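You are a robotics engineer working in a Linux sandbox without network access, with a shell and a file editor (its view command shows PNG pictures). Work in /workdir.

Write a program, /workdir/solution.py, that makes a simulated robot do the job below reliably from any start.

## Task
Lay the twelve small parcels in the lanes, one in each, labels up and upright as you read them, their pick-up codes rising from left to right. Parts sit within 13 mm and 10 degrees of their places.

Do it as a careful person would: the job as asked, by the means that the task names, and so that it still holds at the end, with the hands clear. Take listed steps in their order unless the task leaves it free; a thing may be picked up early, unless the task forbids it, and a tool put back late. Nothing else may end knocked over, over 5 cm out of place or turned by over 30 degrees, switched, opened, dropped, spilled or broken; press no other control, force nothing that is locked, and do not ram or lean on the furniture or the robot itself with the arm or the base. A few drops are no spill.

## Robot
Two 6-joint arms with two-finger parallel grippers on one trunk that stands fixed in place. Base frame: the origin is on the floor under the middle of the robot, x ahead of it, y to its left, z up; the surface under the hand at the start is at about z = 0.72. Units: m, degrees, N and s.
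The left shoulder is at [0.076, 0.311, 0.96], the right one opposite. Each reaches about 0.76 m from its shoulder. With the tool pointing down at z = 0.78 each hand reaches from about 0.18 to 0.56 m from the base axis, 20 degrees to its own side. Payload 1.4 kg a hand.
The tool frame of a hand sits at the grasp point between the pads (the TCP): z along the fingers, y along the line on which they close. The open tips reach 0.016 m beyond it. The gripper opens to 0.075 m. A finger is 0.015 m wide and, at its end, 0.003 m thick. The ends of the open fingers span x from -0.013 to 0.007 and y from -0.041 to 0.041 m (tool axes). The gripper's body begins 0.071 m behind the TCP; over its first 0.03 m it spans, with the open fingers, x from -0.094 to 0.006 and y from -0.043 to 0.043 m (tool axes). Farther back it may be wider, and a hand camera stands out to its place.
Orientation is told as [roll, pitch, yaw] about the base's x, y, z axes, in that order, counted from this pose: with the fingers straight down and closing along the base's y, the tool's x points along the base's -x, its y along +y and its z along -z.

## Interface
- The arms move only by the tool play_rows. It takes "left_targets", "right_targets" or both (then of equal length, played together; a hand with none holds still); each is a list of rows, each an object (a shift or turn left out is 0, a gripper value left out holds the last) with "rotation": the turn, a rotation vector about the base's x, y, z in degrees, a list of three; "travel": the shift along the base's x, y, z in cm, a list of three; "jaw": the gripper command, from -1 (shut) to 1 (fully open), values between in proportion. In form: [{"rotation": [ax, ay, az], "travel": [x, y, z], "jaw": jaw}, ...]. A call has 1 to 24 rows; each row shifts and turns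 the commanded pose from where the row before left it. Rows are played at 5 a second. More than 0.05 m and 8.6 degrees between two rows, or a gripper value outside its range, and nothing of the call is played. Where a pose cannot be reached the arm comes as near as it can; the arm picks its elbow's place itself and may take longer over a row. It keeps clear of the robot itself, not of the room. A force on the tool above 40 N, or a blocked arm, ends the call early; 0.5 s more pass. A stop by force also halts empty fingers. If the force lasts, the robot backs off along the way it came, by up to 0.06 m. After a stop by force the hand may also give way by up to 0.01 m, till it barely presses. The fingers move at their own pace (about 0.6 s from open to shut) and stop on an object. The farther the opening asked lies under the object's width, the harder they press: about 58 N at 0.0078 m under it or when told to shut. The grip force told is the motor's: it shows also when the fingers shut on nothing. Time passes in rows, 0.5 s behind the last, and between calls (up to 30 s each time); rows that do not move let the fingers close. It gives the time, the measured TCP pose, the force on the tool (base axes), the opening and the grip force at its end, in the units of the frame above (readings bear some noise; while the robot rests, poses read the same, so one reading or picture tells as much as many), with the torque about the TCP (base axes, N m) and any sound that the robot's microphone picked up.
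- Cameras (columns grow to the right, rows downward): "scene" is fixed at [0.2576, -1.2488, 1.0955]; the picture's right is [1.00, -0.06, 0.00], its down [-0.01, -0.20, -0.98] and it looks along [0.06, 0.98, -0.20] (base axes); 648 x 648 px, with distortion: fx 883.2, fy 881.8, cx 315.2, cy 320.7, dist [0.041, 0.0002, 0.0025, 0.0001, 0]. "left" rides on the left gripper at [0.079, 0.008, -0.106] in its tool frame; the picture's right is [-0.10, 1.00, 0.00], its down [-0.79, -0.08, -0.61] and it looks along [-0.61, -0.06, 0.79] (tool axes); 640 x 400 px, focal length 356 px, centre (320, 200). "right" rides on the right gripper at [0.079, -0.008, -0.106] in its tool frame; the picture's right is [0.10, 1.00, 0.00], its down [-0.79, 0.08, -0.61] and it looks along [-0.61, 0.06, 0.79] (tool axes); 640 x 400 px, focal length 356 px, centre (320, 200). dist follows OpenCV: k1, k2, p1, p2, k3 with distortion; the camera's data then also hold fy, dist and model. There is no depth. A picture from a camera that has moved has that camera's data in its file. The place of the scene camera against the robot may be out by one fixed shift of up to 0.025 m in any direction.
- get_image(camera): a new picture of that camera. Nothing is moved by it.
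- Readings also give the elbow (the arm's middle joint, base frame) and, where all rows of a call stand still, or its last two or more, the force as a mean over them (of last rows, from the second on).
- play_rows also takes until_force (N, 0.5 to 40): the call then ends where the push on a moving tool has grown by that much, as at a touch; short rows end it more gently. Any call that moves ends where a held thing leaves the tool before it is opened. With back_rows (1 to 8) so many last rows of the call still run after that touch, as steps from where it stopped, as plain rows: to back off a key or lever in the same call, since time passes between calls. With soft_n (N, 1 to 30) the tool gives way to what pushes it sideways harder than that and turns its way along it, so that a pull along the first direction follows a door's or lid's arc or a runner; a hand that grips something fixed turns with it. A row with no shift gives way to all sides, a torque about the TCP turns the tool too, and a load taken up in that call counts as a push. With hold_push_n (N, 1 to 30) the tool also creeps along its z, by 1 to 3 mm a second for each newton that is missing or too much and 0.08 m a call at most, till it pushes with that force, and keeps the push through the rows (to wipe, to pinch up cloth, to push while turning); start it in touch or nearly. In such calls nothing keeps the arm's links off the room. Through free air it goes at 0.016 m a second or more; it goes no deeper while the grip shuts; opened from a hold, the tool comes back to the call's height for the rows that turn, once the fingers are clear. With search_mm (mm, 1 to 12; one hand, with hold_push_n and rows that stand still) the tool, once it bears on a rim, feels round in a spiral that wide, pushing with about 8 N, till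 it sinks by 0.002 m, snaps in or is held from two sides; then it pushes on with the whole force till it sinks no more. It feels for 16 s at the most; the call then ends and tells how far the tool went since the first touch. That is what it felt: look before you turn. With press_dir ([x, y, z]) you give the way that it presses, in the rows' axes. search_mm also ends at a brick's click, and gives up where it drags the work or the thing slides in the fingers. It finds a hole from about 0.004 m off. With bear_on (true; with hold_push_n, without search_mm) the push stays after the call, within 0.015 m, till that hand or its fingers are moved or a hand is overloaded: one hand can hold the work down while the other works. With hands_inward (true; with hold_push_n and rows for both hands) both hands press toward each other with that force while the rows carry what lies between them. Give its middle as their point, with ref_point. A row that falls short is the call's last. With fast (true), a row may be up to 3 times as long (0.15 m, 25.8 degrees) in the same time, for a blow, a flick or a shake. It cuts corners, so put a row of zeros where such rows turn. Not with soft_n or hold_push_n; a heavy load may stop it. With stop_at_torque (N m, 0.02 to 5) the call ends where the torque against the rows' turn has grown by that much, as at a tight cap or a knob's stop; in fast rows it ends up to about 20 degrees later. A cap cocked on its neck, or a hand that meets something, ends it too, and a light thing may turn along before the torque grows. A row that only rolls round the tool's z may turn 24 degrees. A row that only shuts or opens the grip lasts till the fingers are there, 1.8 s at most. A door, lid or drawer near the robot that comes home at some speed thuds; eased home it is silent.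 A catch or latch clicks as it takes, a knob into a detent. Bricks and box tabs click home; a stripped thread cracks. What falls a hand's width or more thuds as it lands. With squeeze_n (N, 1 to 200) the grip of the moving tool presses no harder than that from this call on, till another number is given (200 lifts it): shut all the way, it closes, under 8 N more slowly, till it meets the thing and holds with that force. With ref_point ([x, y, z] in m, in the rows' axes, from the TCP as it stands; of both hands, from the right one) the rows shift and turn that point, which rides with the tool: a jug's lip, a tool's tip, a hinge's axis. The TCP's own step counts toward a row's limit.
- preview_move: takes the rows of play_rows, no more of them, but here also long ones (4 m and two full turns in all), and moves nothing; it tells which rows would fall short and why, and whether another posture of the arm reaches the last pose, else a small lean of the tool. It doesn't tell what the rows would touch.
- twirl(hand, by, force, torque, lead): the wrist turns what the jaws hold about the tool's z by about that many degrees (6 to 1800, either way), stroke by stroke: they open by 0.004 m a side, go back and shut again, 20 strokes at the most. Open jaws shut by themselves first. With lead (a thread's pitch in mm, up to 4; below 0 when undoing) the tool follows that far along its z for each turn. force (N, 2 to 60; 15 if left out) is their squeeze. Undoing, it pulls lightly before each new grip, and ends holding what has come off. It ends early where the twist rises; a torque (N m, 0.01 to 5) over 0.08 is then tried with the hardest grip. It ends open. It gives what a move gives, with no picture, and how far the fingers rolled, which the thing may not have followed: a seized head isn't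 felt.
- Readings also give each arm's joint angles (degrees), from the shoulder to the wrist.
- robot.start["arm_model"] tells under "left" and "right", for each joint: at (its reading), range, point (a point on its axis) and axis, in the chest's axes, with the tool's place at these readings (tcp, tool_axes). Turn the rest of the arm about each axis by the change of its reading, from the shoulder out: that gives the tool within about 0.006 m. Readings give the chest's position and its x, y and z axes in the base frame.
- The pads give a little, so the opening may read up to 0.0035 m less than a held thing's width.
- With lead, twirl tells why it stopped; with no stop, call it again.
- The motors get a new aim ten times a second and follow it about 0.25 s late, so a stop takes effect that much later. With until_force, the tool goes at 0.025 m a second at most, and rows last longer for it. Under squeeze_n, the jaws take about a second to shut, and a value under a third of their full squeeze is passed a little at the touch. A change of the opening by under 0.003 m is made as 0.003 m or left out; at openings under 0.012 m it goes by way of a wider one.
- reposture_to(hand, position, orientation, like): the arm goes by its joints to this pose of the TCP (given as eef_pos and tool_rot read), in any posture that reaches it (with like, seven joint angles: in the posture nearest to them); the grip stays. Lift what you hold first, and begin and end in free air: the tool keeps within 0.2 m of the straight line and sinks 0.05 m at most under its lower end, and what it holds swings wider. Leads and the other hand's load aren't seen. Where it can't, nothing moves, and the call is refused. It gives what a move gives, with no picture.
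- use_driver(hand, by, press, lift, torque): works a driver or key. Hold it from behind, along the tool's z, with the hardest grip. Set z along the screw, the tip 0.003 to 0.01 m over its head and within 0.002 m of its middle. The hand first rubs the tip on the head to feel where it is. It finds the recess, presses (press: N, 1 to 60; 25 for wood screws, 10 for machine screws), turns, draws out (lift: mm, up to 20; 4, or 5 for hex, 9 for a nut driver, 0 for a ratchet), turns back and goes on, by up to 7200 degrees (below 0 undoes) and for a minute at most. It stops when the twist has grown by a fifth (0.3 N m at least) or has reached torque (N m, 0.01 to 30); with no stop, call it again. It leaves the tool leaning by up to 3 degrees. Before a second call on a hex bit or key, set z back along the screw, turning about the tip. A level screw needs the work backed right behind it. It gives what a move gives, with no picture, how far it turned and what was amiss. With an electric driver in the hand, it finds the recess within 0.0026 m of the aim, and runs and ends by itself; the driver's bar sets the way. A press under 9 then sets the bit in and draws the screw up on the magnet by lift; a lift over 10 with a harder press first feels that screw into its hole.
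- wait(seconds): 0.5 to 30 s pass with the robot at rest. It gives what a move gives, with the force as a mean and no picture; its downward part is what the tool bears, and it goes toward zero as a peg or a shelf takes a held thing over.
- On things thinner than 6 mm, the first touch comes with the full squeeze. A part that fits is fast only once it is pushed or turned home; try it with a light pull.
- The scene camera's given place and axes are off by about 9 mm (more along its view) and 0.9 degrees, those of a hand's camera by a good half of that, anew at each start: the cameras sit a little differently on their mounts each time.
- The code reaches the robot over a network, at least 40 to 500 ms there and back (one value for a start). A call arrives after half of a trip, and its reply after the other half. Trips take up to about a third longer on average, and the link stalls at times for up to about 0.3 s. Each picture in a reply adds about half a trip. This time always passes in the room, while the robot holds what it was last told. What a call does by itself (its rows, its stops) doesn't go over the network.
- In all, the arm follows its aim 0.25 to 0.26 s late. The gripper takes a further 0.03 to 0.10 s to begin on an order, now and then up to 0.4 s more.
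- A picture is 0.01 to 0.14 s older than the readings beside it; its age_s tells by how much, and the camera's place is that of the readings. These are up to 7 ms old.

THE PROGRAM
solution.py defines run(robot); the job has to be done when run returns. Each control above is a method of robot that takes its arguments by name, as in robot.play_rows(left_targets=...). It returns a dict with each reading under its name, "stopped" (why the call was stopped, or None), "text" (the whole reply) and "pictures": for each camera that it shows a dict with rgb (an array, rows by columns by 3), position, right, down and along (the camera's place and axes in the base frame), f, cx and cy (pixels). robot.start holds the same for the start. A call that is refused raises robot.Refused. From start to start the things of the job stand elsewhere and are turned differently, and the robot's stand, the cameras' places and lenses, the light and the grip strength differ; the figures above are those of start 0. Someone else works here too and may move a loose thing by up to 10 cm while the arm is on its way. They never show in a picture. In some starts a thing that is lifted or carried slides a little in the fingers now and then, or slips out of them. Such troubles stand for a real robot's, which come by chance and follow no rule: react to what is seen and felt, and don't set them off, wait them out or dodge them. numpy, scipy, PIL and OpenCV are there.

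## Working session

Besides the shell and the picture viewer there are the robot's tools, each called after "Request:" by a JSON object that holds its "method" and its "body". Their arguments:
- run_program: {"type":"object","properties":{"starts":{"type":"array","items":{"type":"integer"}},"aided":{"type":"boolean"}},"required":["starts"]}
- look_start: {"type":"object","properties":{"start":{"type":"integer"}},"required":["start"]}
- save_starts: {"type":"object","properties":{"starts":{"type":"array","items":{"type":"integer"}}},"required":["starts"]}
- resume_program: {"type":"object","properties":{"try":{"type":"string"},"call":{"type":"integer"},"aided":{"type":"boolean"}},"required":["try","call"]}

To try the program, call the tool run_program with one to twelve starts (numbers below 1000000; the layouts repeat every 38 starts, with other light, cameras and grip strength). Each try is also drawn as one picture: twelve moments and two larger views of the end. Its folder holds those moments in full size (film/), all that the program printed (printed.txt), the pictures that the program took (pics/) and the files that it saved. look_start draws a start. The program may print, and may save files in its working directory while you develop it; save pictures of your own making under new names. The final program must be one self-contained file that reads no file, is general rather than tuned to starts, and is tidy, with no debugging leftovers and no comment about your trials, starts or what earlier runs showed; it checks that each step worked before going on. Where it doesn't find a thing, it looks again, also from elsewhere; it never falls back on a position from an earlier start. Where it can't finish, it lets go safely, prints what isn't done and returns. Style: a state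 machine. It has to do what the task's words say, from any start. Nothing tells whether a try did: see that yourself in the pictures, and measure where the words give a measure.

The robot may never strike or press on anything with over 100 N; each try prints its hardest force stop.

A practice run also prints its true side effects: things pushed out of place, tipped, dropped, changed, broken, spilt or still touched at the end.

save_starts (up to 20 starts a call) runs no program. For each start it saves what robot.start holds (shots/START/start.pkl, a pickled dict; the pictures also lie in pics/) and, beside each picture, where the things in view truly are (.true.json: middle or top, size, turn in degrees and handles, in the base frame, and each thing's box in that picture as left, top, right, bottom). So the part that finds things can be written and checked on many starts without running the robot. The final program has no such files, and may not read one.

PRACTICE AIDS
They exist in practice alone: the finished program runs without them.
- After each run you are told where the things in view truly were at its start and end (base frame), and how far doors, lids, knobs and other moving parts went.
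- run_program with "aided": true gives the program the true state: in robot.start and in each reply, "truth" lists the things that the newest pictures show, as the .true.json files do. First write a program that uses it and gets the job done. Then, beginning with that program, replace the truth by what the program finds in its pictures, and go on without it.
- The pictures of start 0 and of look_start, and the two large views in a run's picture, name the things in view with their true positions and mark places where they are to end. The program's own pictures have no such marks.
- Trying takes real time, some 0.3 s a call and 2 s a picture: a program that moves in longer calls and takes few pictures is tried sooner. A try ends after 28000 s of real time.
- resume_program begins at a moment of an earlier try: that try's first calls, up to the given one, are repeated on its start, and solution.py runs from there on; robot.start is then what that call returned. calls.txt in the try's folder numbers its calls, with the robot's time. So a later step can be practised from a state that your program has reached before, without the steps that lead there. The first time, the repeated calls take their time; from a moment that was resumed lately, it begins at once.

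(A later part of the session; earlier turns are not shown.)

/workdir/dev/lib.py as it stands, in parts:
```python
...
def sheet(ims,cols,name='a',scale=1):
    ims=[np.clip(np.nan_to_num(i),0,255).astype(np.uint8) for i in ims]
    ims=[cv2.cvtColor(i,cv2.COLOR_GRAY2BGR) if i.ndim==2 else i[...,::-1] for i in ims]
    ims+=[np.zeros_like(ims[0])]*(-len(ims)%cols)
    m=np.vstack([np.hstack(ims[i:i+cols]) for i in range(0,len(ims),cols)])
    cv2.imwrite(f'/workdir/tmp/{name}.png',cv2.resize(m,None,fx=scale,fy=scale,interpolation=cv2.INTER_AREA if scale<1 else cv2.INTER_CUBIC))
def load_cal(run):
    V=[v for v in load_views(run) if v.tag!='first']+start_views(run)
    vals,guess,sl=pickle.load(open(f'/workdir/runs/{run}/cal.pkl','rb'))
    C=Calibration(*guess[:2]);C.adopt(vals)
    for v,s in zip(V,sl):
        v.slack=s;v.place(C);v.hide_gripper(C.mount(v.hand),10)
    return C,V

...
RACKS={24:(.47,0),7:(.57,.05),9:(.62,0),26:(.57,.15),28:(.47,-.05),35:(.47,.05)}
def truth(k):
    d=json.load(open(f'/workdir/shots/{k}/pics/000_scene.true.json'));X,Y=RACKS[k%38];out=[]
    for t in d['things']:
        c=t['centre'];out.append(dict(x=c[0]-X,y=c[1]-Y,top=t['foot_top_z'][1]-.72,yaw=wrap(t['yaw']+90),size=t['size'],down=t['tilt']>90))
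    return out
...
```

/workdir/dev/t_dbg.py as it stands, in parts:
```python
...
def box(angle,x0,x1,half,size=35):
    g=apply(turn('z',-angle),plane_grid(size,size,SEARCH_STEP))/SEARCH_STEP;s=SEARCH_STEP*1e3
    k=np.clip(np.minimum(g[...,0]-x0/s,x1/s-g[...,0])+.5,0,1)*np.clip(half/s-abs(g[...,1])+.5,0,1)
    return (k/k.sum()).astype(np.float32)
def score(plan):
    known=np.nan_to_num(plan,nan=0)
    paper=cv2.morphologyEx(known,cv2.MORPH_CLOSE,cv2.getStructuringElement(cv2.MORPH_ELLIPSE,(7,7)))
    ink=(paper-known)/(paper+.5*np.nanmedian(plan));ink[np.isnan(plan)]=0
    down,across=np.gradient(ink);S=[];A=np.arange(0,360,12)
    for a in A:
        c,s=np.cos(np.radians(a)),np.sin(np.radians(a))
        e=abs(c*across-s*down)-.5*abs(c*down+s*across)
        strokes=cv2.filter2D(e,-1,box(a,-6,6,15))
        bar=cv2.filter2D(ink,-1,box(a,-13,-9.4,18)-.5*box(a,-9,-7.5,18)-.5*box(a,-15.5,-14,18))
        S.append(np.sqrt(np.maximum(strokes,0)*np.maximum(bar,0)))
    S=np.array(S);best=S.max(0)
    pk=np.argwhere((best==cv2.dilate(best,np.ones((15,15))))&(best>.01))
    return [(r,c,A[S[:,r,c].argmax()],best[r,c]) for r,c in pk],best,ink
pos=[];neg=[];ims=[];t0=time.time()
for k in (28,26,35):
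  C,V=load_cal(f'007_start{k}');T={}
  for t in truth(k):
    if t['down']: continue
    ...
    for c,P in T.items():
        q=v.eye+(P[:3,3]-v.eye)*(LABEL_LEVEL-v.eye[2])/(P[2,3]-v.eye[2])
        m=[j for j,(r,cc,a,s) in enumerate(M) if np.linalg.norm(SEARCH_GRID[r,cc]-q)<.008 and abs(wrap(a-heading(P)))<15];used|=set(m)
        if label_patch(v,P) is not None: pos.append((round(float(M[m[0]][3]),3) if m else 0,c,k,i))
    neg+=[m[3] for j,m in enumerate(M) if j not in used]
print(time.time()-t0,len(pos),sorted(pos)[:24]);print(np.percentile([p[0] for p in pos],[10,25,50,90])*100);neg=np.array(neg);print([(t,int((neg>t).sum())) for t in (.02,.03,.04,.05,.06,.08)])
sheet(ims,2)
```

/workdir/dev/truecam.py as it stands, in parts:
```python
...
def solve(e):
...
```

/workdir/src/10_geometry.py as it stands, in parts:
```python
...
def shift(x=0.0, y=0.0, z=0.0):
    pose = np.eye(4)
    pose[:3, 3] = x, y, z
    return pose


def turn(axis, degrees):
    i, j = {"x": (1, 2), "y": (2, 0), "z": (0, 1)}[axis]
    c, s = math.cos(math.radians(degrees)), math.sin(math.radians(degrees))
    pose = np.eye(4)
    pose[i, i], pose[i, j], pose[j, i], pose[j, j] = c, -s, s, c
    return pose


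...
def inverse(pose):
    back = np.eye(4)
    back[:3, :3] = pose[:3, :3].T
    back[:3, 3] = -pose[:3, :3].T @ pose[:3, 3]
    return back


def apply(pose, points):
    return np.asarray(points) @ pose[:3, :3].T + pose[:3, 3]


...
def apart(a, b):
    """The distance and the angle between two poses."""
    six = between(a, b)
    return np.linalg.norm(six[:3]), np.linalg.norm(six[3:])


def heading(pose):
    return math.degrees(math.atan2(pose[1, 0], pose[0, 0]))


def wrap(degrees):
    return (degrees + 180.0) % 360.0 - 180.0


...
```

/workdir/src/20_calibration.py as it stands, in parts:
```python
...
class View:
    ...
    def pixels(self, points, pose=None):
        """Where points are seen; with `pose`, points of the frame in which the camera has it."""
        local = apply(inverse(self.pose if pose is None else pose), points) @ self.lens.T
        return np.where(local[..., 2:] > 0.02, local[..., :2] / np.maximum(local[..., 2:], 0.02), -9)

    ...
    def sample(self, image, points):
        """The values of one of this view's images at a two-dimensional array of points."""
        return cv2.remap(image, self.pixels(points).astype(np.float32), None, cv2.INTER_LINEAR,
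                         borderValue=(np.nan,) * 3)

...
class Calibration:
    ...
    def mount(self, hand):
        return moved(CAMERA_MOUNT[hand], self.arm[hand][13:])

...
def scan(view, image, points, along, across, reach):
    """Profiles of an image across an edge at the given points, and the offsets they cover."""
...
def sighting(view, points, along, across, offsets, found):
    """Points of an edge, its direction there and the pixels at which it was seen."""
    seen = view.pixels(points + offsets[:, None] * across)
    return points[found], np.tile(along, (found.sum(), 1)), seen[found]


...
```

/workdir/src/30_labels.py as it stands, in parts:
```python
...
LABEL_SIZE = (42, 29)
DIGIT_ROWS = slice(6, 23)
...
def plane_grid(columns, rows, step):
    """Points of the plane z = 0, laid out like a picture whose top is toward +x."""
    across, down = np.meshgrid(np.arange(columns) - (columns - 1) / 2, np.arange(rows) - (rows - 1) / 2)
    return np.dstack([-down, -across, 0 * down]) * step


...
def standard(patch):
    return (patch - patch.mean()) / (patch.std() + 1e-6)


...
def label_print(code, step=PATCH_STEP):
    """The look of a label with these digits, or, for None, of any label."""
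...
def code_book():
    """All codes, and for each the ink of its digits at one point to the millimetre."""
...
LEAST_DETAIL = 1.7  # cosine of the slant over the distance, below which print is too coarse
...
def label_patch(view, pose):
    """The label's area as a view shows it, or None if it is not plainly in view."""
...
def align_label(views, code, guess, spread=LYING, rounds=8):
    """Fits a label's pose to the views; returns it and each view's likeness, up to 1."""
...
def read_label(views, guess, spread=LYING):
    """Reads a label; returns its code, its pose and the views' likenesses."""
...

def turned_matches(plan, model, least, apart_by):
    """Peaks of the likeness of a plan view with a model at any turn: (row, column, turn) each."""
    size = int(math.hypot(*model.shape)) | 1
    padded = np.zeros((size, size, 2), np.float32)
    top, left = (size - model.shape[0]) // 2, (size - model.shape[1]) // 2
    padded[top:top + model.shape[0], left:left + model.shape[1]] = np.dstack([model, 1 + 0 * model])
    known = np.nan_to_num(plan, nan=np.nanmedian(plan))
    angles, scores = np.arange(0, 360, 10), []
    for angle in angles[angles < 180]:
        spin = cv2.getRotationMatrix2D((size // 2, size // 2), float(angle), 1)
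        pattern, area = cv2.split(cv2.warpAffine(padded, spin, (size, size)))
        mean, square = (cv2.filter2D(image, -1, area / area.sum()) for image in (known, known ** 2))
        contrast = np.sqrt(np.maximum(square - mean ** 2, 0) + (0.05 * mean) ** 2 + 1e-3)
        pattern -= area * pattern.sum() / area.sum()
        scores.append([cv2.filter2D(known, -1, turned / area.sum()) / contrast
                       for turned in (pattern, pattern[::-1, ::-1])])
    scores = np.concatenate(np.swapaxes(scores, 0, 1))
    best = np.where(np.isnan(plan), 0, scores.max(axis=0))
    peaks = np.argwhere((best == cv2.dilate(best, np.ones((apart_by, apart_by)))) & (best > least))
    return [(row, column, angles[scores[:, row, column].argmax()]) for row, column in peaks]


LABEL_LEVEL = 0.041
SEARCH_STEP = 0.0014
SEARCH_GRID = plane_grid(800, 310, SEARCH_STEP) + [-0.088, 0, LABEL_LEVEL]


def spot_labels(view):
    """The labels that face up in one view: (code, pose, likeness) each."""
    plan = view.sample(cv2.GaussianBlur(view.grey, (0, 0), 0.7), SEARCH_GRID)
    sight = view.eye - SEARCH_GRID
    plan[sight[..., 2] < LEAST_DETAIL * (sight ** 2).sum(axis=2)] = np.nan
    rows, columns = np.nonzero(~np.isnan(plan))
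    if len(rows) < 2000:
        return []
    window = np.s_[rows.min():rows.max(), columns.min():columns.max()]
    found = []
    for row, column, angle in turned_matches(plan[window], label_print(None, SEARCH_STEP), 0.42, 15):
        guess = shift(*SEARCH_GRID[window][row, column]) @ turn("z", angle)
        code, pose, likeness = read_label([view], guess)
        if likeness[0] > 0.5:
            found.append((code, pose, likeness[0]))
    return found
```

View /workdir/tmp/a.png

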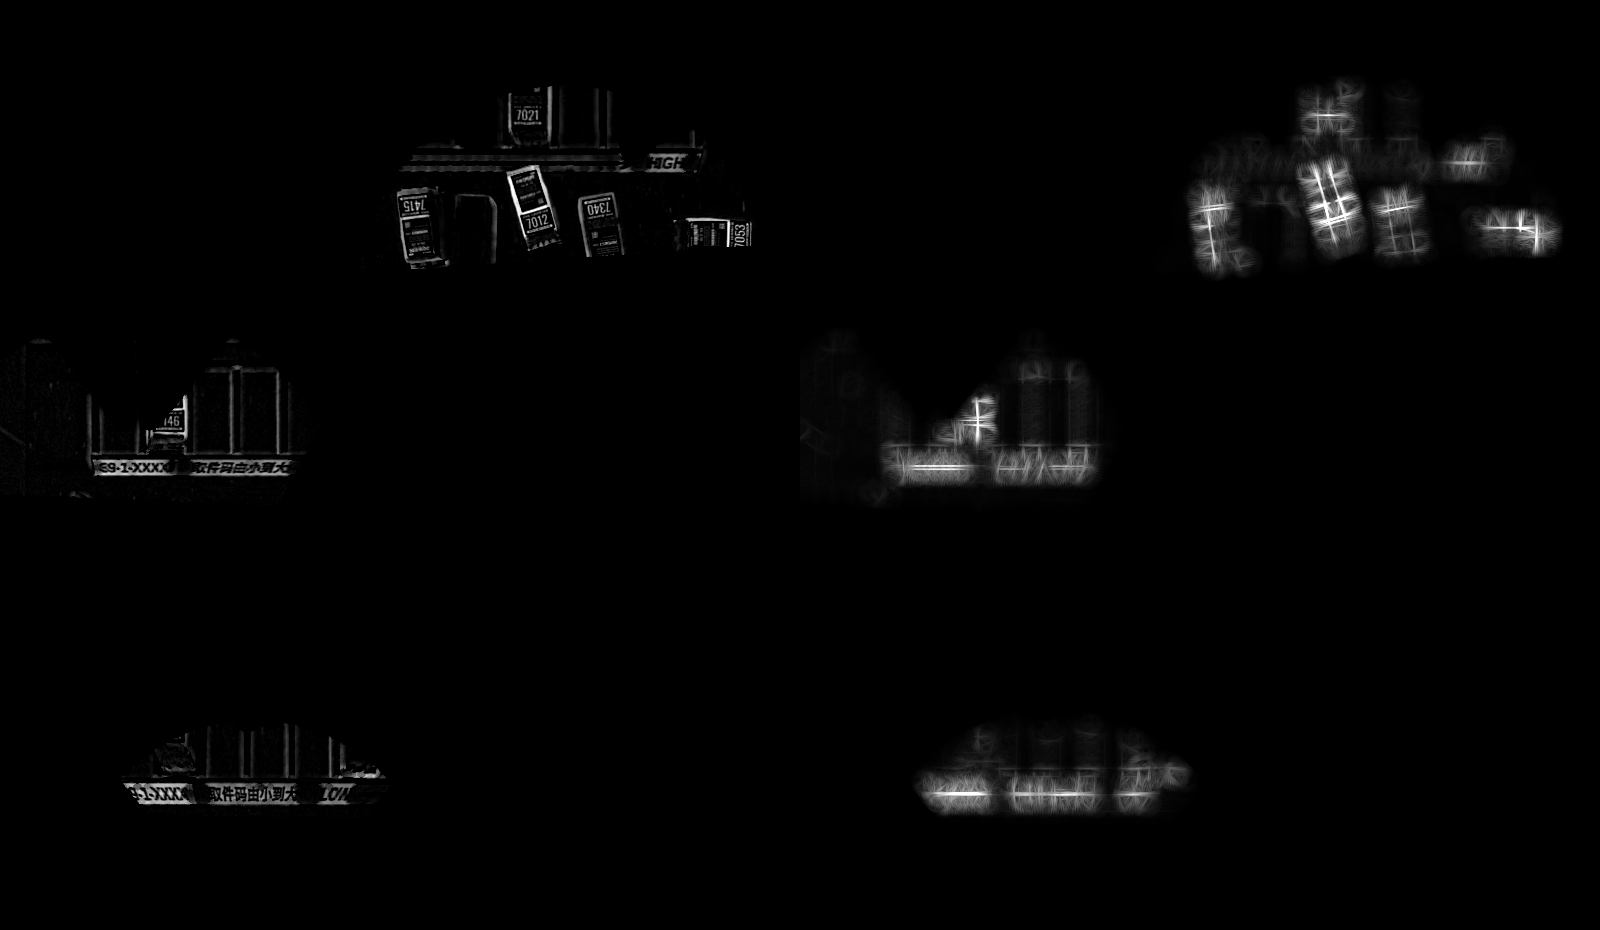

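```bash
cd /workdir; python - <<'E'
s=open('dev/t_dbg.py').read()
a=s.index("def score(plan)");b=s.index("pos=[]")
s=s[:a]+'''def score(plan):
    known=np.nan_to_num(plan,nan=np.nanmedian(plan))
    paper=cv2.blur(cv2.dilate(known,np.ones((11,11))),(7,7))+.3*np.nanmedian(plan)
    ink=known/paper
    down,across=np.gradient(ink);S=[];A=np.arange(0,360,12)
    for a in A:
        c,s=np.cos(np.radians(a)),np.sin(np.radians(a))
        e=(np.minimum(abs(c*across-s*down),CAP)-.5*np.minimum(abs(c*down+s*across),CAP)).astype(np.float32)
        f=lambda im,*b: cv2.filter2D(im,-1,box(a,*b))
        strokes=f(e,-6,6,15)
        bar=f(known,-6,6,16)/(f(known,-13,-9.4,18)+5)
        light=f(known,-7.5,14,20)/paper
        S.append(np.maximum(strokes,0)*np.clip((bar-1)*B,0,1)*np.clip((light-.35)*5,0,1))
    S=np.array(S);best=S.max(0)
    pk=np.argwhere((best==cv2.dilate(best,np.ones((NM,NM))))&(best>.003))
    return [(r,c,A[S[:,r,c].argmax()],best[r,c]) for r,c in pk],best*2,ink*.6
CAP,B,NM=float(sys.argv[1]),float(sys.argv[2]),int(sys.argv[3])
'''+s[b:]
s=s.replace("(.02,.03,.04,.05,.06,.08)","(.005,.01,.015,.02,.03,.04)").replace("(28,26,35)","(28,26)")
open('dev/t_dbg.py','w').write(s)
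E
python dev/t_dbg.py .12 2 9 & python dev/t_dbg.py .08 1.5 9; wait
```

```text
62.22589635848999 81 [(0, 7012, 26, 22), (0, 7012, 26, 23), (0, 7012, 28, 1), (0, 7012, 28, 3), (0, 7012, 28, 14), (0, 7012, 28, 17), (0, 7012, 28, 21), (0, 7012, 28, 23), (0, 7021, 26, 14), (0, 7021, 28, 3), (0, 7035, 26, 3), (0, 7035, 28, 7), (0, 7053, 26, 1), (0, 7053, 26, 17), (0, 7053, 26, 23), (0, 7053, 28, 19), (0, 7146, 26, 4), (0, 7146, 26, 8), (0, 7146, 26, 18), (0, 7146, 26, 20), (0, 7146, 28, 0), (0, 7146, 28, 20), (0, 7146, 28, 22), (0, 7304, 26, 9)]
[0.  0.  0.9 2.9]
[(0.005, 3276), (0.01, 2226), (0.015, 1541), (0.02, 1026), (0.03, 385), (0.04, 29)]
62.24532508850098 81 [(0, 7012, 26, 14), (0, 7012, 26, 22), (0, 7012, 28, 1), (0, 7012, 28, 3), (0, 7012, 28, 17), (0, 7012, 28, 21), (0, 7021, 26, 14), (0, 7021, 28, 3), (0, 7035, 26, 3), (0, 7035, 28, 7), (0, 7053, 26, 1), (0, 7053, 26, 23), (0, 7053, 28, 19), (0, 7146, 26, 8), (0, 7146, 28, 0), (0, 7146, 28, 20), (0, 7146, 28, 22), (0, 7304, 26, 9), (0, 7304, 28, 10), (0, 7340, 26, 9), (0, 7340, 26, 17), (0, 7340, 28, 1), (0, 7340, 28, 9), (0, 7340, 28, 17)]
[0.  0.  1.5 5.4]
[(0.005, 3812), (0.01, 2850), (0.015, 2229), (0.02, 1709), (0.03, 926), (0.04, 428)]
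```

```bash
cd /workdir; python - <<'E'
s=open('src/30_labels.py').read()
a=s.index("def turned_matches");b=s.index("LABEL_LEVEL")
s=s[:a]+'''def turned_matches(plan, model, least):
    """Peaks of a plan view's likeness with a model at any turn: (row, column, turn), best first."""
    size = int(math.hypot(*model.shape)) | 1
    padded = np.zeros((size, size, 2), np.float32)
    top, left = (size - model.shape[0]) // 2, (size - model.shape[1]) // 2
    padded[top:top + model.shape[0], left:left + model.shape[1]] = np.dstack([model, 1 + 0 * model])
    known = np.nan_to_num(plan, nan=np.nanmedian(plan))
    scores = np.zeros((36, *plan.shape), np.float32)
    for index in range(18):
        spin = cv2.getRotationMatrix2D((size // 2, size // 2), 10.0 * index, 1)
        pattern, area = cv2.split(cv2.warpAffine(padded, spin, (size, size)))
        pattern = (pattern - area * pattern.sum() / area.sum()) / area.sum()
        mean, square = (cv2.filter2D(image, -1, area / area.sum()) for image in (known, known ** 2))
        contrast = np.sqrt(np.maximum(square - mean ** 2, 0) + (0.05 * mean) ** 2 + 1e-3)
        scores[index] = cv2.filter2D(known, -1, pattern) / contrast
        scores[index + 18] = cv2.filter2D(known, -1, pattern[::-1, ::-1]) / contrast
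    around = np.array([cv2.dilate(score, np.ones((5, 5))) for score in scores])
    around = np.maximum(around, np.maximum(np.roll(around, 1, axis=0), np.roll(around, -1, axis=0)))
    turns, rows, columns = np.nonzero((scores == around) & (scores > least) & ~np.isnan(plan))
    return np.c_[rows, columns, 10 * turns][np.argsort(-scores[turns, rows, columns])]


'''+s[b:]
open('src/30_labels.py','w').write(s)
s=open('dev/t_dbg.py').read()
a=s.index("def score(plan)");b=s.index("pos=[]")
s=s[:a]+'''DG=plane_grid(42,29,.001)[DIGIT_ROWS,2:-2].reshape(-1,3)
def score(plan):
    rows, columns = np.nonzero(~np.isnan(plan));r0,c0=rows.min(),columns.min()
    M=turned_matches(cv2.GaussianBlur(plan[r0:rows.max(),c0:columns.max()],(0,0),.6),standard(label_print(None,SEARCH_STEP)[1:-1,1:-1]),TH)+[r0,c0,0]
    if not len(M): return [],0,0
    S=[]
    for dy in (-.001,0.001):
      P=np.array([apply(shift(*SEARCH_GRID[r,c])@turn('z',a)@shift(y=dy),DG) for r,c,a in M])
      X=v.sample(v.grey,P);X-=X.mean(1,keepdims=True);X/=np.linalg.norm(X,axis=1,keepdims=True)
      S.append(np.nan_to_num((X@code_book()[1].T).max(1)))
    S=np.max(S,0);o=np.argsort(-S);global N;N+=len(M)
    return [(*M[i],S[i]) for i in o],plan,plan
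TH=float(sys.argv[1]);N=0
'''+s[b:]
s=s.replace("(.005,.01,.015,.02,.03,.04)","(.3,.35,.4,.45,.5,.55)").replace("sheet(ims,2)","print(N)").replace("else 0,c,k,i))","else 0,m[0] if m else -1,c,k,i))")
open('dev/t_dbg.py','w').write(s)
E
export OMP_NUM_THREADS=1 OPENBLAS_NUM_THREADS=1; python dev/t_dbg.py .4 & python dev/t_dbg.py .33; wait
```

```text
18.536832332611084 81 [(0, -1, 7021, 26, 14), (0, -1, 7021, 28, 3), (0, -1, 7304, 26, 9), (0, -1, 7415, 26, 5), (0.247, 133, 7146, 28, 22), (0.263, 89, 7012, 28, 17), (0.471, 21, 7280, 28, 10), (0.479, 27, 7280, 26, 0), (0.596, 1, 7035, 26, 14), (0.604, 1, 7035, 28, 3), (0.631, 1, 7280, 28, 2), (0.64, 3, 7012, 28, 23), (0.653, 1, 7012, 28, 21), (0.676, 2, 7035, 28, 7), (0.682, 1, 7053, 26, 17), (0.687, 3, 7012, 28, 1), (0.69, 0, 7340, 26, 17), (0.691, 0, 7415, 28, 5), (0.693, 0, 7053, 26, 1), (0.694, 2, 7280, 28, 6), (0.698, 2, 7304, 26, 10), (0.702, 2, 7035, 26, 3), (0.715, 1, 7280, 26, 2), (0.716, 0, 7340, 26, 21)]
[59.6 69.8 76.8 87.3]
[(0.3, 4121), (0.35, 3020), (0.4, 1945), (0.45, 1075), (0.5, 361), (0.55, 55)]
9043
19.676307439804077 81 [(0, -1, 7021, 26, 14), (0, -1, 7021, 28, 3), (0, -1, 7304, 26, 9), (0, -1, 7415, 26, 5), (0.247, 245, 7146, 28, 22), (0.263, 139, 7012, 28, 17), (0.471, 37, 7280, 28, 10), (0.479, 31, 7280, 26, 0), (0.596, 1, 7035, 26, 14), (0.604, 1, 7035, 28, 3), (0.631, 2, 7280, 28, 2), (0.64, 3, 7012, 28, 23), (0.653, 1, 7012, 28, 21), (0.676, 2, 7035, 28, 7), (0.682, 1, 7053, 26, 17), (0.687, 3, 7012, 28, 1), (0.69, 0, 7340, 26, 17), (0.691, 0, 7415, 28, 5), (0.693, 0, 7053, 26, 1), (0.694, 2, 7280, 28, 6), (0.698, 2, 7304, 26, 10), (0.702, 2, 7035, 26, 3), (0.715, 1, 7280, 26, 2), (0.716, 0, 7340, 26, 21)]
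[59.6 69.8 76.8 87.3]
[(0.3, 7134), (0.35, 5349), (0.4, 3478), (0.45, 1816), (0.5, 533), (0.55, 95)]
14384
```

```bash
cd /workdir; python - <<'E'
s=open('src/30_labels.py').read()
a=s.index("def spot_labels")
s=s[:a]+'''def spot_labels(view):
    """The labels that face up in one view: (likeness, code, pose) each."""
    plan = view.sample(cv2.GaussianBlur(view.grey, (0, 0), 0.6), SEARCH_GRID)
    sight = view.eye - SEARCH_GRID
    plan[sight[..., 2] < LEAST_DETAIL * (sight ** 2).sum(axis=2)] = np.nan
    rows, columns = np.nonzero(~np.isnan(plan))
    if len(rows) < 2000:
        return []
    window = np.s_[rows.min():rows.max(), columns.min():columns.max()]
    matches = turned_matches(cv2.GaussianBlur(plan[window], (0, 0), 0.6),
                             standard(label_print(None, SEARCH_STEP)[1:-1, 1:-1]), 0.4)
    guesses = [shift(*SEARCH_GRID[window][row, column]) @ turn("z", angle) @ shift(y=aside)
               for row, column, angle in matches[:400] for aside in (-0.001, 0.001)]
    if not guesses:
        return []
    digits = view.sample(view.grey, np.array([apply(guess, DIGIT_GRID) for guess in guesses]))
    digits = np.nan_to_num([standard(row) for row in digits]) / math.sqrt(len(DIGIT_GRID))
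    promise = (digits @ code_book()[1].T).max(axis=1)
    found = []
    for index in np.argsort(-promise)[:16]:
        if promise[index] > 0.5 and all(apart(guesses[index], pose)[0] > 0.03 for *_, pose in found):
            code, pose, likeness = read_label([view], guesses[index])
            if likeness[0] > RECOGNISED:
                found.append((likeness[0], code, pose))
    return found


def fuse_label(views, first, code, pose):
    """Settles a label seen in one view with all others; returns code, pose and the agreeing views."""
    sight = (pose[:3, 3] - first.eye) / (pose[2, 3] - first.eye[2])
    others = [view for view in views if view is not first and label_patch(view, pose) is not None]
    depths = [shift(*sight * rise) @ pose for rise in np.arange(-0.012, 0.0125, 0.0015)]
    best = max(depths, key=lambda guess: (align_label(others, code, guess, rounds=1)[1] ** 3).sum())
    best, likeness = align_label([first] + others, code, best)
    agreeing = [view for view, like in zip([first] + others, likeness) if like > 0.6]
    if len(agreeing) < 2:
        return code, pose, [first]
    return *read_label(agreeing, best)[:2], agreeing


def follow_label(view, code, guess, spread):
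    """Looks for a known label near a guess; returns its pose, or None."""
    plan = view.sample(view.grey, apply(guess, plane_grid(81, 71, 0.001)))
    if np.isnan(plan).mean() > 0.7:
        return None
    for row, column, angle in turned_matches(plan, label_print(code, 0.001), 0.4)[:2]:
        start = guess @ shift(*plane_grid(81, 71, 0.001)[row, column]) @ turn("z", angle)
        pose, likeness = align_label([view], code, start, spread)
        if likeness[0] > RECOGNISED:
            return pose
    return None
'''
s=s.replace("LABEL_LEVEL = 0.041\n","LABEL_LEVEL = 0.041\nRECOGNISED = 0.74\nDIGIT_GRID = plane_grid(*LABEL_SIZE, 0.001)[DIGIT_ROWS, 2:-2].reshape(-1, 3)\n")
open('src/30_labels.py','w').write(s)
E
cat > src/35_parcels.py <<'E'
# ----------------------------------------------------------------------------
# Parcels
# ----------------------------------------------------------------------------

MAILER_SIZE = (0.124, 0.056)   # length and width of the largest
CARTON_SIZE = (0.116, 0.052, 0.036)
MAILER_LABEL = 0.0280          # from a mailer's middle to its code label
CARTON_LABEL = 0.0205          # from a carton's foot to its code label
CORNERS = np.array(list(itertools.product((-0.5, 0.5), repeat=3)))


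def floor_at(x, y):
    return LANE_FLOOR if -0.066 < x < 0.066 and abs(y) < RACK_END else 0.0


@dataclass(eq=False)
class Parcel:
    pose: np.ndarray
    size: np.ndarray
    carton: bool
    code: tuple = None

    @property
    def face_up(self):
        return self.pose[2, 2] > 0.8

    @property
    def label(self):
        """The label's pose on the parcel."""
        back = self.size[0] / 2 - CARTON_LABEL if self.carton else MAILER_LABEL
        return shift(-back, 0, self.size[2] / 2)

    def covers(self, points, margin):
        return (abs(apply(inverse(self.pose), points))[..., :2] < self.size[:2] / 2 + margin).all(axis=-1)


def brown(view):
    """1 where a view shows brown card, 0 elsewhere, NaN on the gripper."""
    level = np.log(cv2.GaussianBlur(view.colour, (3, 3), 0) + 4)
    warm, yellow = level[..., 0] - level[..., 1], level[..., 1] - level[..., 2]
    warm, yellow = warm - np.nanmedian(warm), yellow - np.nanmedian(yellow)
    card = (yellow > 0.25) & (warm > 0.1) & (warm < 0.15 + yellow)
    return np.where(np.isnan(warm), np.nan, card).astype(np.float32)


def outline_edges(view, pose, size):
    """The edges of a box that form its outline in a view: middle in box units, axis, way out."""
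    eye = apply(inverse(pose), view.eye)
    for axis, first, second in ((0, 1, 2), (1, 2, 0), (2, 0, 1)):
        for signs in itertools.product((-1, 1), repeat=2):
            facing = [sign * eye[k] > size[k] / 2 for sign, k in zip(signs, (first, second))]
            if facing[0] != facing[1]:
                middle = np.zeros(3)
                middle[[first, second]] = np.array(signs) / 2
                outward = np.cross(np.eye(3)[axis], eye - middle * size)
                yield middle, axis, outward / np.linalg.norm(outward) * np.sign(outward @ middle)


def fit_box(masks, pose, size, size_spread):
    """Fits a lying box to its silhouettes {view: mask}; returns pose, size and the share that fits."""
    guess, spread = np.r_[pose[:2, 3], 0.0, size], np.r_[0.02, 0.02, 20.0, [size_spread] * 3]
    floor, lie, values = pose[2, 3] - size[2] / 2, shift(*-pose[:3, 3]) @ pose, guess.copy()
    for reach in (0.014, 0.010, 0.007, 0.005, 0.004, 0.004):
        size = values[3:]
        pose = shift(*values[:2], floor + size[2] / 2) @ turn("z", values[2]) @ lie
        slopes, misses, tried = [np.zeros((0, 6))], [[]], 0
        for view, mask in masks.items():
            for middle, axis, outward in outline_edges(view, pose, size):
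                count = round(size[axis] / 0.006)
                units = middle + np.linspace(-0.4, 0.4, count)[:, None] * np.eye(3)[axis]
                points, way = apply(pose, units * size), pose[:3, :3] @ outward
                profiles, offsets = scan(view, mask, points, pose[:3, axis], way, reach + 0.002)
                drops = profiles[:, :-8] - profiles[:, 8:]
                seen = ~np.isnan(drops).any(axis=1)
                found = seen & (np.nan_to_num(drops).max(axis=1) > 0.6)
                weights = np.maximum(drops[found], 0) ** 4
                misses.append(weights @ offsets[4:-4] / weights.sum(axis=1))
                swing = np.radians(np.cross(points - pose[:3, 3], way)[:, 2])
                slopes.append(np.c_[np.tile(way[:2], (count, 1)), swing,
                                    units * outward + [0, 0, way[2] / 2]][found] * spread)
                tried += seen.sum()
        slope, miss = np.concatenate(slopes), np.concatenate(misses)
        step = np.zeros(6)
        for scatter in (reach, reach / 2, reach / 4):
            weight = 1 / (scatter * (1 + ((miss - slope @ step) / scatter) ** 2)) ** 2 / 4
            step = np.linalg.solve(np.eye(6) + slope.T @ (slope * weight[:, None]),
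                                   slope.T @ (miss * weight) - (values - guess) / spread)
        values = values + step * spread
    return pose, size, (abs(miss) < 0.002).sum() / max(tried, 25)


VOTE_STEP = 0.004
VOTE_GRID = plane_grid(290, 120, VOTE_STEP) + [-0.088, 0, 0.022]


def spot_cartons(masks, known):
    """The cartons in the masks {view: brown} that are none of the known parcels."""
    votes = np.array([view.sample(mask, VOTE_GRID) for view, mask in masks.items()])
    plan = np.nansum(votes, axis=0) / np.maximum((~np.isnan(votes)).sum(axis=0), 1)
    for parcel in known:
        plan[parcel.covers(VOTE_GRID, 0.008)] = 0
    model = np.pad(np.ones([round(side / VOTE_STEP) for side in CARTON_SIZE[:2]]), 3)
    cartons = []
    for row, column, angle in turned_matches(plan.astype(np.float32), standard(model), 0.45):
        x, y, _ = VOTE_GRID[row, column]
        if any(parcel.covers([x, y, 0.02], 0.015) for parcel in known + cartons):
            continue
        guess = shift(x, y, floor_at(x, y) + CARTON_SIZE[2] / 2) @ turn("z", angle) @ turn("x", 180)
        pose, size, share = fit_box(masks, guess, np.array(CARTON_SIZE), 0.006)
        if share > 0.4 and size[0] > 0.1:
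            cartons.append(Parcel(pose, size, carton=True))
    return cartons


def levelled(pose):
    return shift(*pose[:3, 3]) @ turn("z", heading(pose))


def labelled_parcel(masks, code, label):
    """The parcel that carries a label; masks holds the brown of the views that show it."""
    label = levelled(label)
    beside = apply(label, plane_grid(30, 4, 0.001) + [0.0215, 0, 0])
    carton = np.nanmean([view.sample(mask, beside) for view, mask in masks.items()]) > 0.4
    middle = apply(label, [0.03, 0, 0])
    size = np.r_[CARTON_SIZE[:2] if carton else MAILER_SIZE, middle[2] - floor_at(*middle[:2])]
    parcel = Parcel(label, size, carton, code)
    parcel.pose = label @ inverse(parcel.label)
    return parcel


def find_parcels(views):
    masks = {view: brown(view) for view in views}
    sightings = [(*sighting, view) for view in views for sighting in spot_labels(view)]
    parcels = []
    for _, code, pose, view in sorted(sightings, key=lambda sighting: -sighting[0]):
        if not any(parcel.covers(pose[:3, 3], 0.0) for parcel in parcels):
            code, pose, agreeing = fuse_label(views, view, code, pose)
            parcels.append(labelled_parcel({view: masks[view] for view in agreeing}, code, pose))
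            parcels[-1].n = len(agreeing)
    return parcels + spot_cartons(masks, parcels)
E
cat > dev/t_find.py <<'E'
import sys; sys.path.insert(0,'/workdir/dev')
from lib import *
for k in map(int,sys.argv[1:]):
    C,V=load_cal(f'007_start{k}');t=time.time();P=find_parcels(V)
    pickle.dump([(p.pose,p.size,p.carton,p.code) for p in P],open(f'runs/007_start{k}/parcels.pkl','wb'))
    P.sort(key=lambda p:(p.code or (9,),p.size[2]))
    print('start',k,len(P),'t %.0f'%(time.time()-t),' '.join('%s%s/%.0f(%s)'%(''.join(map(str,p.code or'?')),'c'*int(p.carton),p.size[2]*1e3,getattr(p,'n',np.round(p.size[:2]*1e3).tolist())) for p in P))
    if k in RACKS:
        T=truth(k);o=[]
        for p in P:
            t=min(T,key=lambda t:np.hypot(t['x']-p.pose[0,3],t['y']-p.pose[1,3]))
            e=inverse(shift(t['x'],t['y'])@turn('z',t['yaw']))@p.pose
            o.append('(%.1f %.1f %.1f %.1f)'%(e[0,3]*1e3,e[1,3]*1e3,(p.pose[2,3]+p.size[2]/2-t['top'])*1e3,wrap(2*heading(e))/2))
        print('    ',' '.join(o))
E
export OMP_NUM_THREADS=1 OPENBLAS_NUM_THREADS=1; python dev/t_find.py 0 4 15 19 20 21 >tmp/o1 2>&1 & python dev/t_find.py 22 26 28 32 33 35 >tmp/o2 2>&1; wait; cat tmp/o1 tmp/o2
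```

```text
start 0 12 t 17 7012/33(5) 7021c/34(2) 7035/31(2) 7053/41(3) 7120/35(4) 7146/28(2) 7280/36(5) 7304/29(3) 7340c/34(3) 7415/40(3) ?c/30([111.0, 49.0]) ?c/42([115.0, 46.0])
start 4 12 t 14 7012/34(3) 7021c/35(4) 7035/34(2) 7053/42(2) 7120/36(5) 7146/30(2) 7280/37(2) 7304/28(3) 7340c/35(2) 7415/39(5) ?c/30([111.0, 48.0]) ?c/41([115.0, 47.0])
start 15 12 t 14 7012/33(4) 7021c/36(4) 7035/29(5) 7053/40(2) 7120/36(2) 7146/29(3) 7280/36(4) 7304/29(3) 7340c/34(4) 7415/39(8) ?c/29([111.0, 48.0]) ?c/42([115.0, 46.0])
start 19 13 t 18 7012/34(4) 7021c/35(3) 7035/29(9) 7053/41(2) 7120/37(2) 7146/29(3) 7280/37(4) 7304/28(2) 7340c/34(5) 7415/40(5) ?c/30([111.0, 48.0]) ?c/34([117.0, 51.0]) ?c/42([114.0, 46.0])
start 20 12 t 14 7012/33(6) 7021c/36(2) 7035/29(5) 7053/42(4) 7120/36(2) 7146/29(2) 7280/35(4) 7304/28(2) 7340c/35(6) 7415/39(5) ?c/29([110.0, 48.0]) ?c/43([114.0, 46.0])
start 21 12 t 15 7012/34(4) 7021c/36(2) 7035/30(8) 7053/41(3) 7120/36(3) 7146/30(4) 7280/37(4) 7304/29(3) 7340c/34(5) 7415/39(8) ?c/30([110.0, 48.0]) ?c/43([115.0, 45.0])
start 22 11 t 17 7012/33(6) 7021c/36(2) 7035/28(6) 7120/35(3) 7146/30(4) 7280/36(4) 7304/28(2) 7340c/34(4) 7415/39(4) ?c/29([110.0, 48.0]) ?c/42([115.0, 45.0])
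start 26 12 t 15 7012/33(5) 7021c/36(2) 7035/29(5) 7053/40(4) 7120/36(2) 7146/29(4) 7280/37(3) 7304/26(1) 7340c/34(3) 7415/39(6) ?c/30([111.0, 47.0]) ?c/42([115.0, 46.0])
     (0.5 0.6 0.2 0.3) (0.1 -0.1 0.1 0.1) (2.0 -1.7 0.3 0.3) (2.3 -0.2 -1.9 0.6) (1.4 -1.3 0.1 -0.1) (1.5 0.2 -1.5 -0.2) (1.2 -0.9 -2.1 0.6) (2.7 -1.1 -3.4 0.1) (0.5 0.2 -0.3 0.4) (1.4 0.6 1.5 0.2) (0.9 -0.9 0.2 0.0) (0.5 0.4 -0.4 0.3)
start 28 13 t 22 7012/33(4) 7021c/35(4) 7035/29(6) 7053/40(1) 7120/36(2) 7146/29(4) 7280/38(3) 7304/28(3) 7340c/35(5) 7415/39(9) ?c/30([110.0, 47.0]) ?c/36([117.0, 53.0]) ?c/43([114.0, 46.0])
     (1.1 0.0 0.3 -0.3) (0.6 0.5 -0.6 -0.2) (1.4 -1.4 0.0 -0.4) (-0.1 -0.7 -2.4 -0.1) (-0.0 0.6 0.1 -0.0) (1.8 0.3 -2.0 -0.7) (0.9 0.3 -1.4 0.0) (0.8 -0.2 -0.6 0.1) (0.4 -0.1 0.6 0.5) (1.9 -0.1 0.9 0.3) (0.6 -0.4 -0.2 -0.0) (-133.4 -11.2 -3.0 -66.0) (0.5 0.6 1.3 -0.2)
start 32 13 t 23 7012/34(3) 7021c/36(3) 7035/29(5) 7053/40(2) 7120/33(1) 7146/31(3) 7280/37(4) 7304/28(3) 7340c/35(6) 7415/39(5) ?c/30([110.0, 47.0]) ?c/36([116.0, 49.0]) ?c/42([115.0, 45.0])
start 33 12 t 17 7012/32(4) 7021c/30(1) 7035/29(6) 7053/39(2) 7120/35(3) 7146/30(4) 7280/36(3) 7304/29(2) 7340c/34(3) 7415/39(3) ?c/30([109.0, 47.0]) ?c/44([115.0, 45.0])
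start 35 12 t 14 7012/34(5) 7021c/31(1) 7035/29(11) 7053/41(4) 7120/36(2) 7146/29(3) 7280/37(3) 7304/28(4) 7340c/34(4) 7415/40(5) ?c/30([111.0, 48.0]) ?c/43([115.0, 46.0])
     (1.3 -0.1 0.5 0.2) (-0.1 4.3 -5.3 -0.2) (1.6 -1.0 -0.0 0.0) (2.0 -0.3 -0.6 0.4) (0.5 0.5 0.4 0.7) (1.6 0.3 -1.7 -0.5) (0.9 0.8 -1.8 0.1) (0.6 -0.3 -0.8 -0.1) (0.6 -0.2 0.0 -0.5) (1.6 0.5 1.6 0.2) (-0.0 -0.2 -0.4 -0.5) (1.2 0.1 1.4 0.1)
```

```bash
cd /workdir; cat > dev/t_dbg.py <<'E'
import sys; sys.path.insert(0,'/workdir/dev')
from lib import *
import warnings;warnings.simplefilter('ignore')
ims=[]
for k in (19,28,32,22):
    C,V=load_cal(f'007_start{k}');G=plane_grid(760,320,.0015)+[-.088,0,.035]
    m=np.nanmedian([v.sample(v.colour,G) for v in V],0)*1.2
    b=np.nanmean([v.sample(brown(v),G-[0,0,.013]) for v in V],0)*255
    for pose,size,c,code in pickle.load(open(f'runs/007_start{k}/parcels.pkl','rb')):
        q=apply(pose,np.array([[1,1,0],[1,-1,0],[-1,-1,0],[-1,1,0]])*size/2)
        px=np.c_[379.5-q[:,1]/.0015,159.5-(q[:,0]+.088)/.0015].round().astype(np.int32)
        cv2.polylines(m,[px],True,(0,255,0) if code else (255,255,0),1)
    ims+=[m,b]
sheet(ims,2)
E
python dev/t_dbg.py
```

```text
(no output)
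```

View /workdir/tmp/a.png

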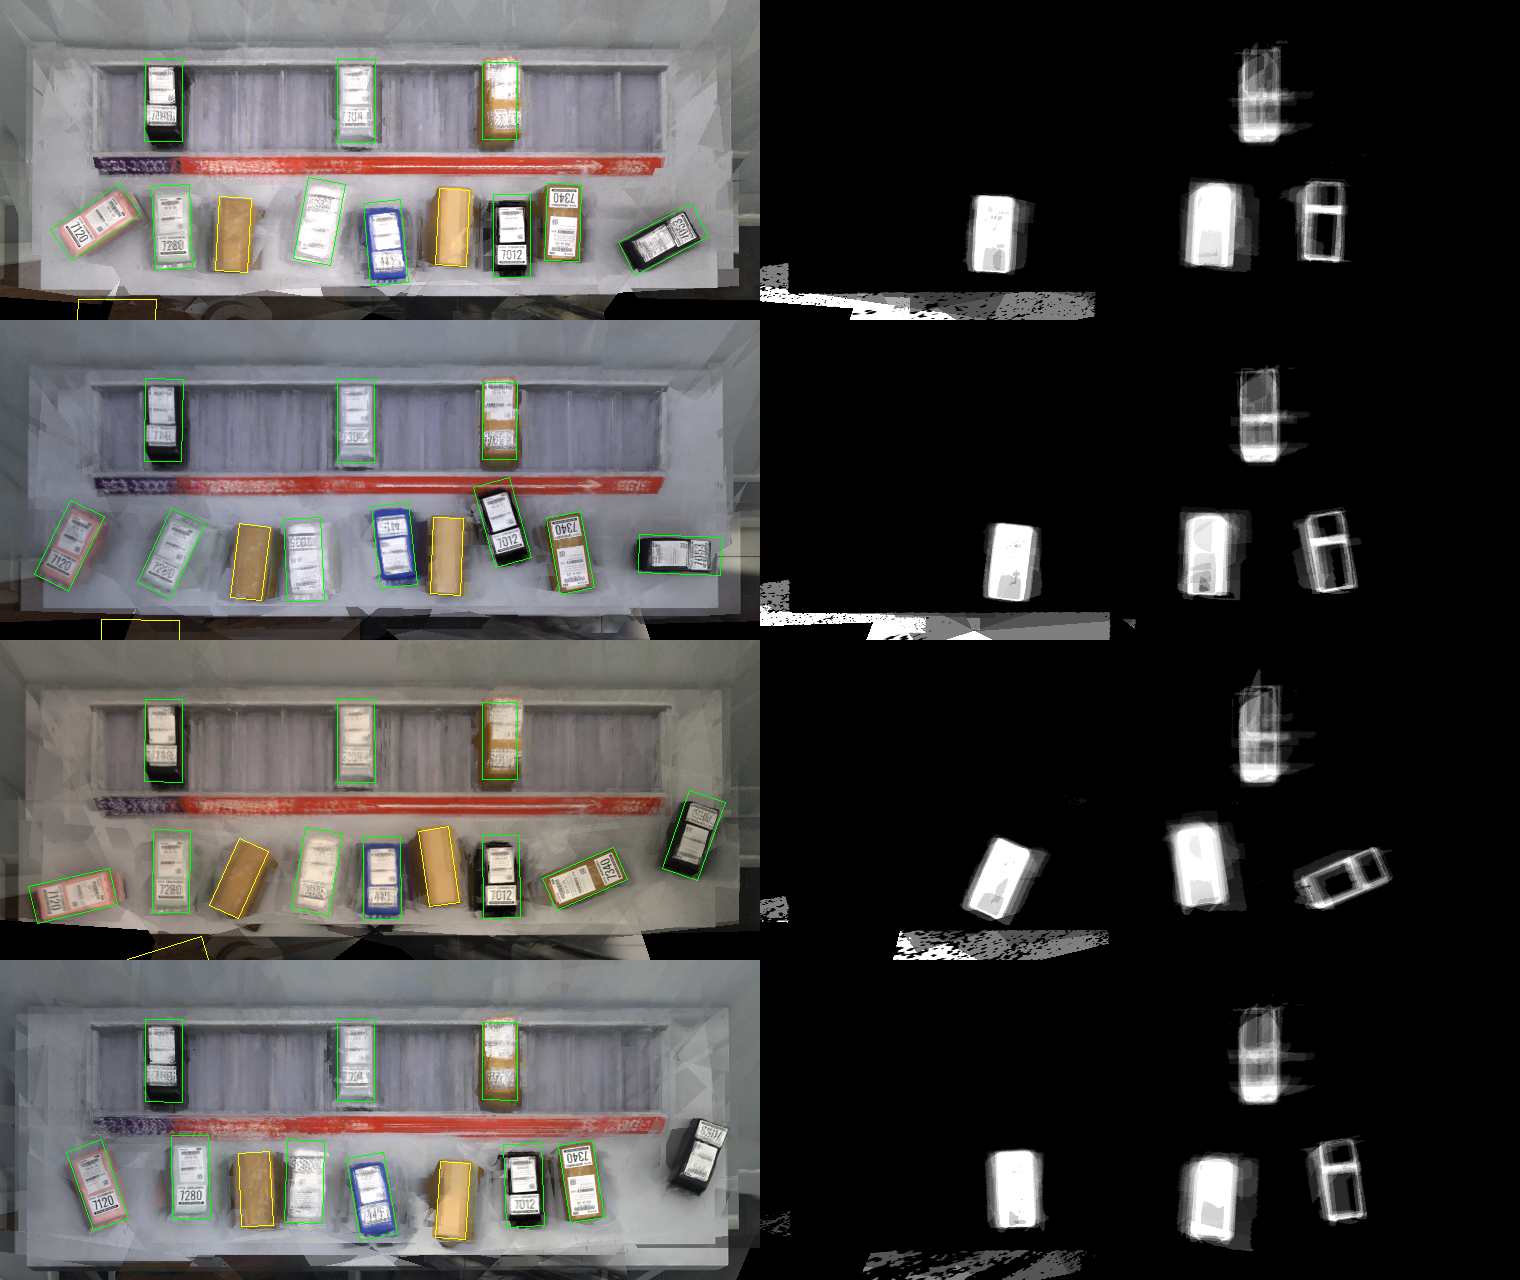

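```bash
cd /workdir; cat > dev/t_dbg.py <<'E'
import sys; sys.path.insert(0,'/workdir/dev')
from lib import *
ims=[]
for k in (4,26):
    C,V=load_cal(f'007_start{k}')
    for h in SIDE:
        W=[v for v in V if v.hand==h and v.gap<.03];v=W[0]
        g=np.mean([w.rgb for w in W],0).astype(np.float32)
        # plane x=-0.006 of the hand frame: columns y, rows z
        y,z=np.meshgrid(np.arange(-.045,.045,.00025),np.arange(.07,-.022,-.00025))
        P=np.dstack([0*y-.005,y,z]);im=cv2.remap(g,v.pixels(P,C.mount(h)).astype(np.float32),None,cv2.INTER_LINEAR)
        im=255*(im/200)**.6
        for t in np.arange(-.02,.07,.01): im[int(round((.07-t)/.00025)),::4]=(255,255,0)
        for t in np.arange(0,.04,.005):
            for s in(1,-1):
                c=int(round((s*(v.gap/2+t)+.045)/.00025))
                if 0<=c<360: im[::4,c]=(0,255,255)
        ims.append(im)
sheet(ims,4)
E
python dev/t_dbg.py; python - <<'E'
import cv2
im=cv2.imread('/workdir/start0/pics/000_scene.png');cv2.imwrite('/workdir/tmp/b.png',cv2.resize(im[40:400,150:648],None,fx=2.6,fy=2.6,interpolation=cv2.INTER_CUBIC))
E
```

```text
(no output)
```

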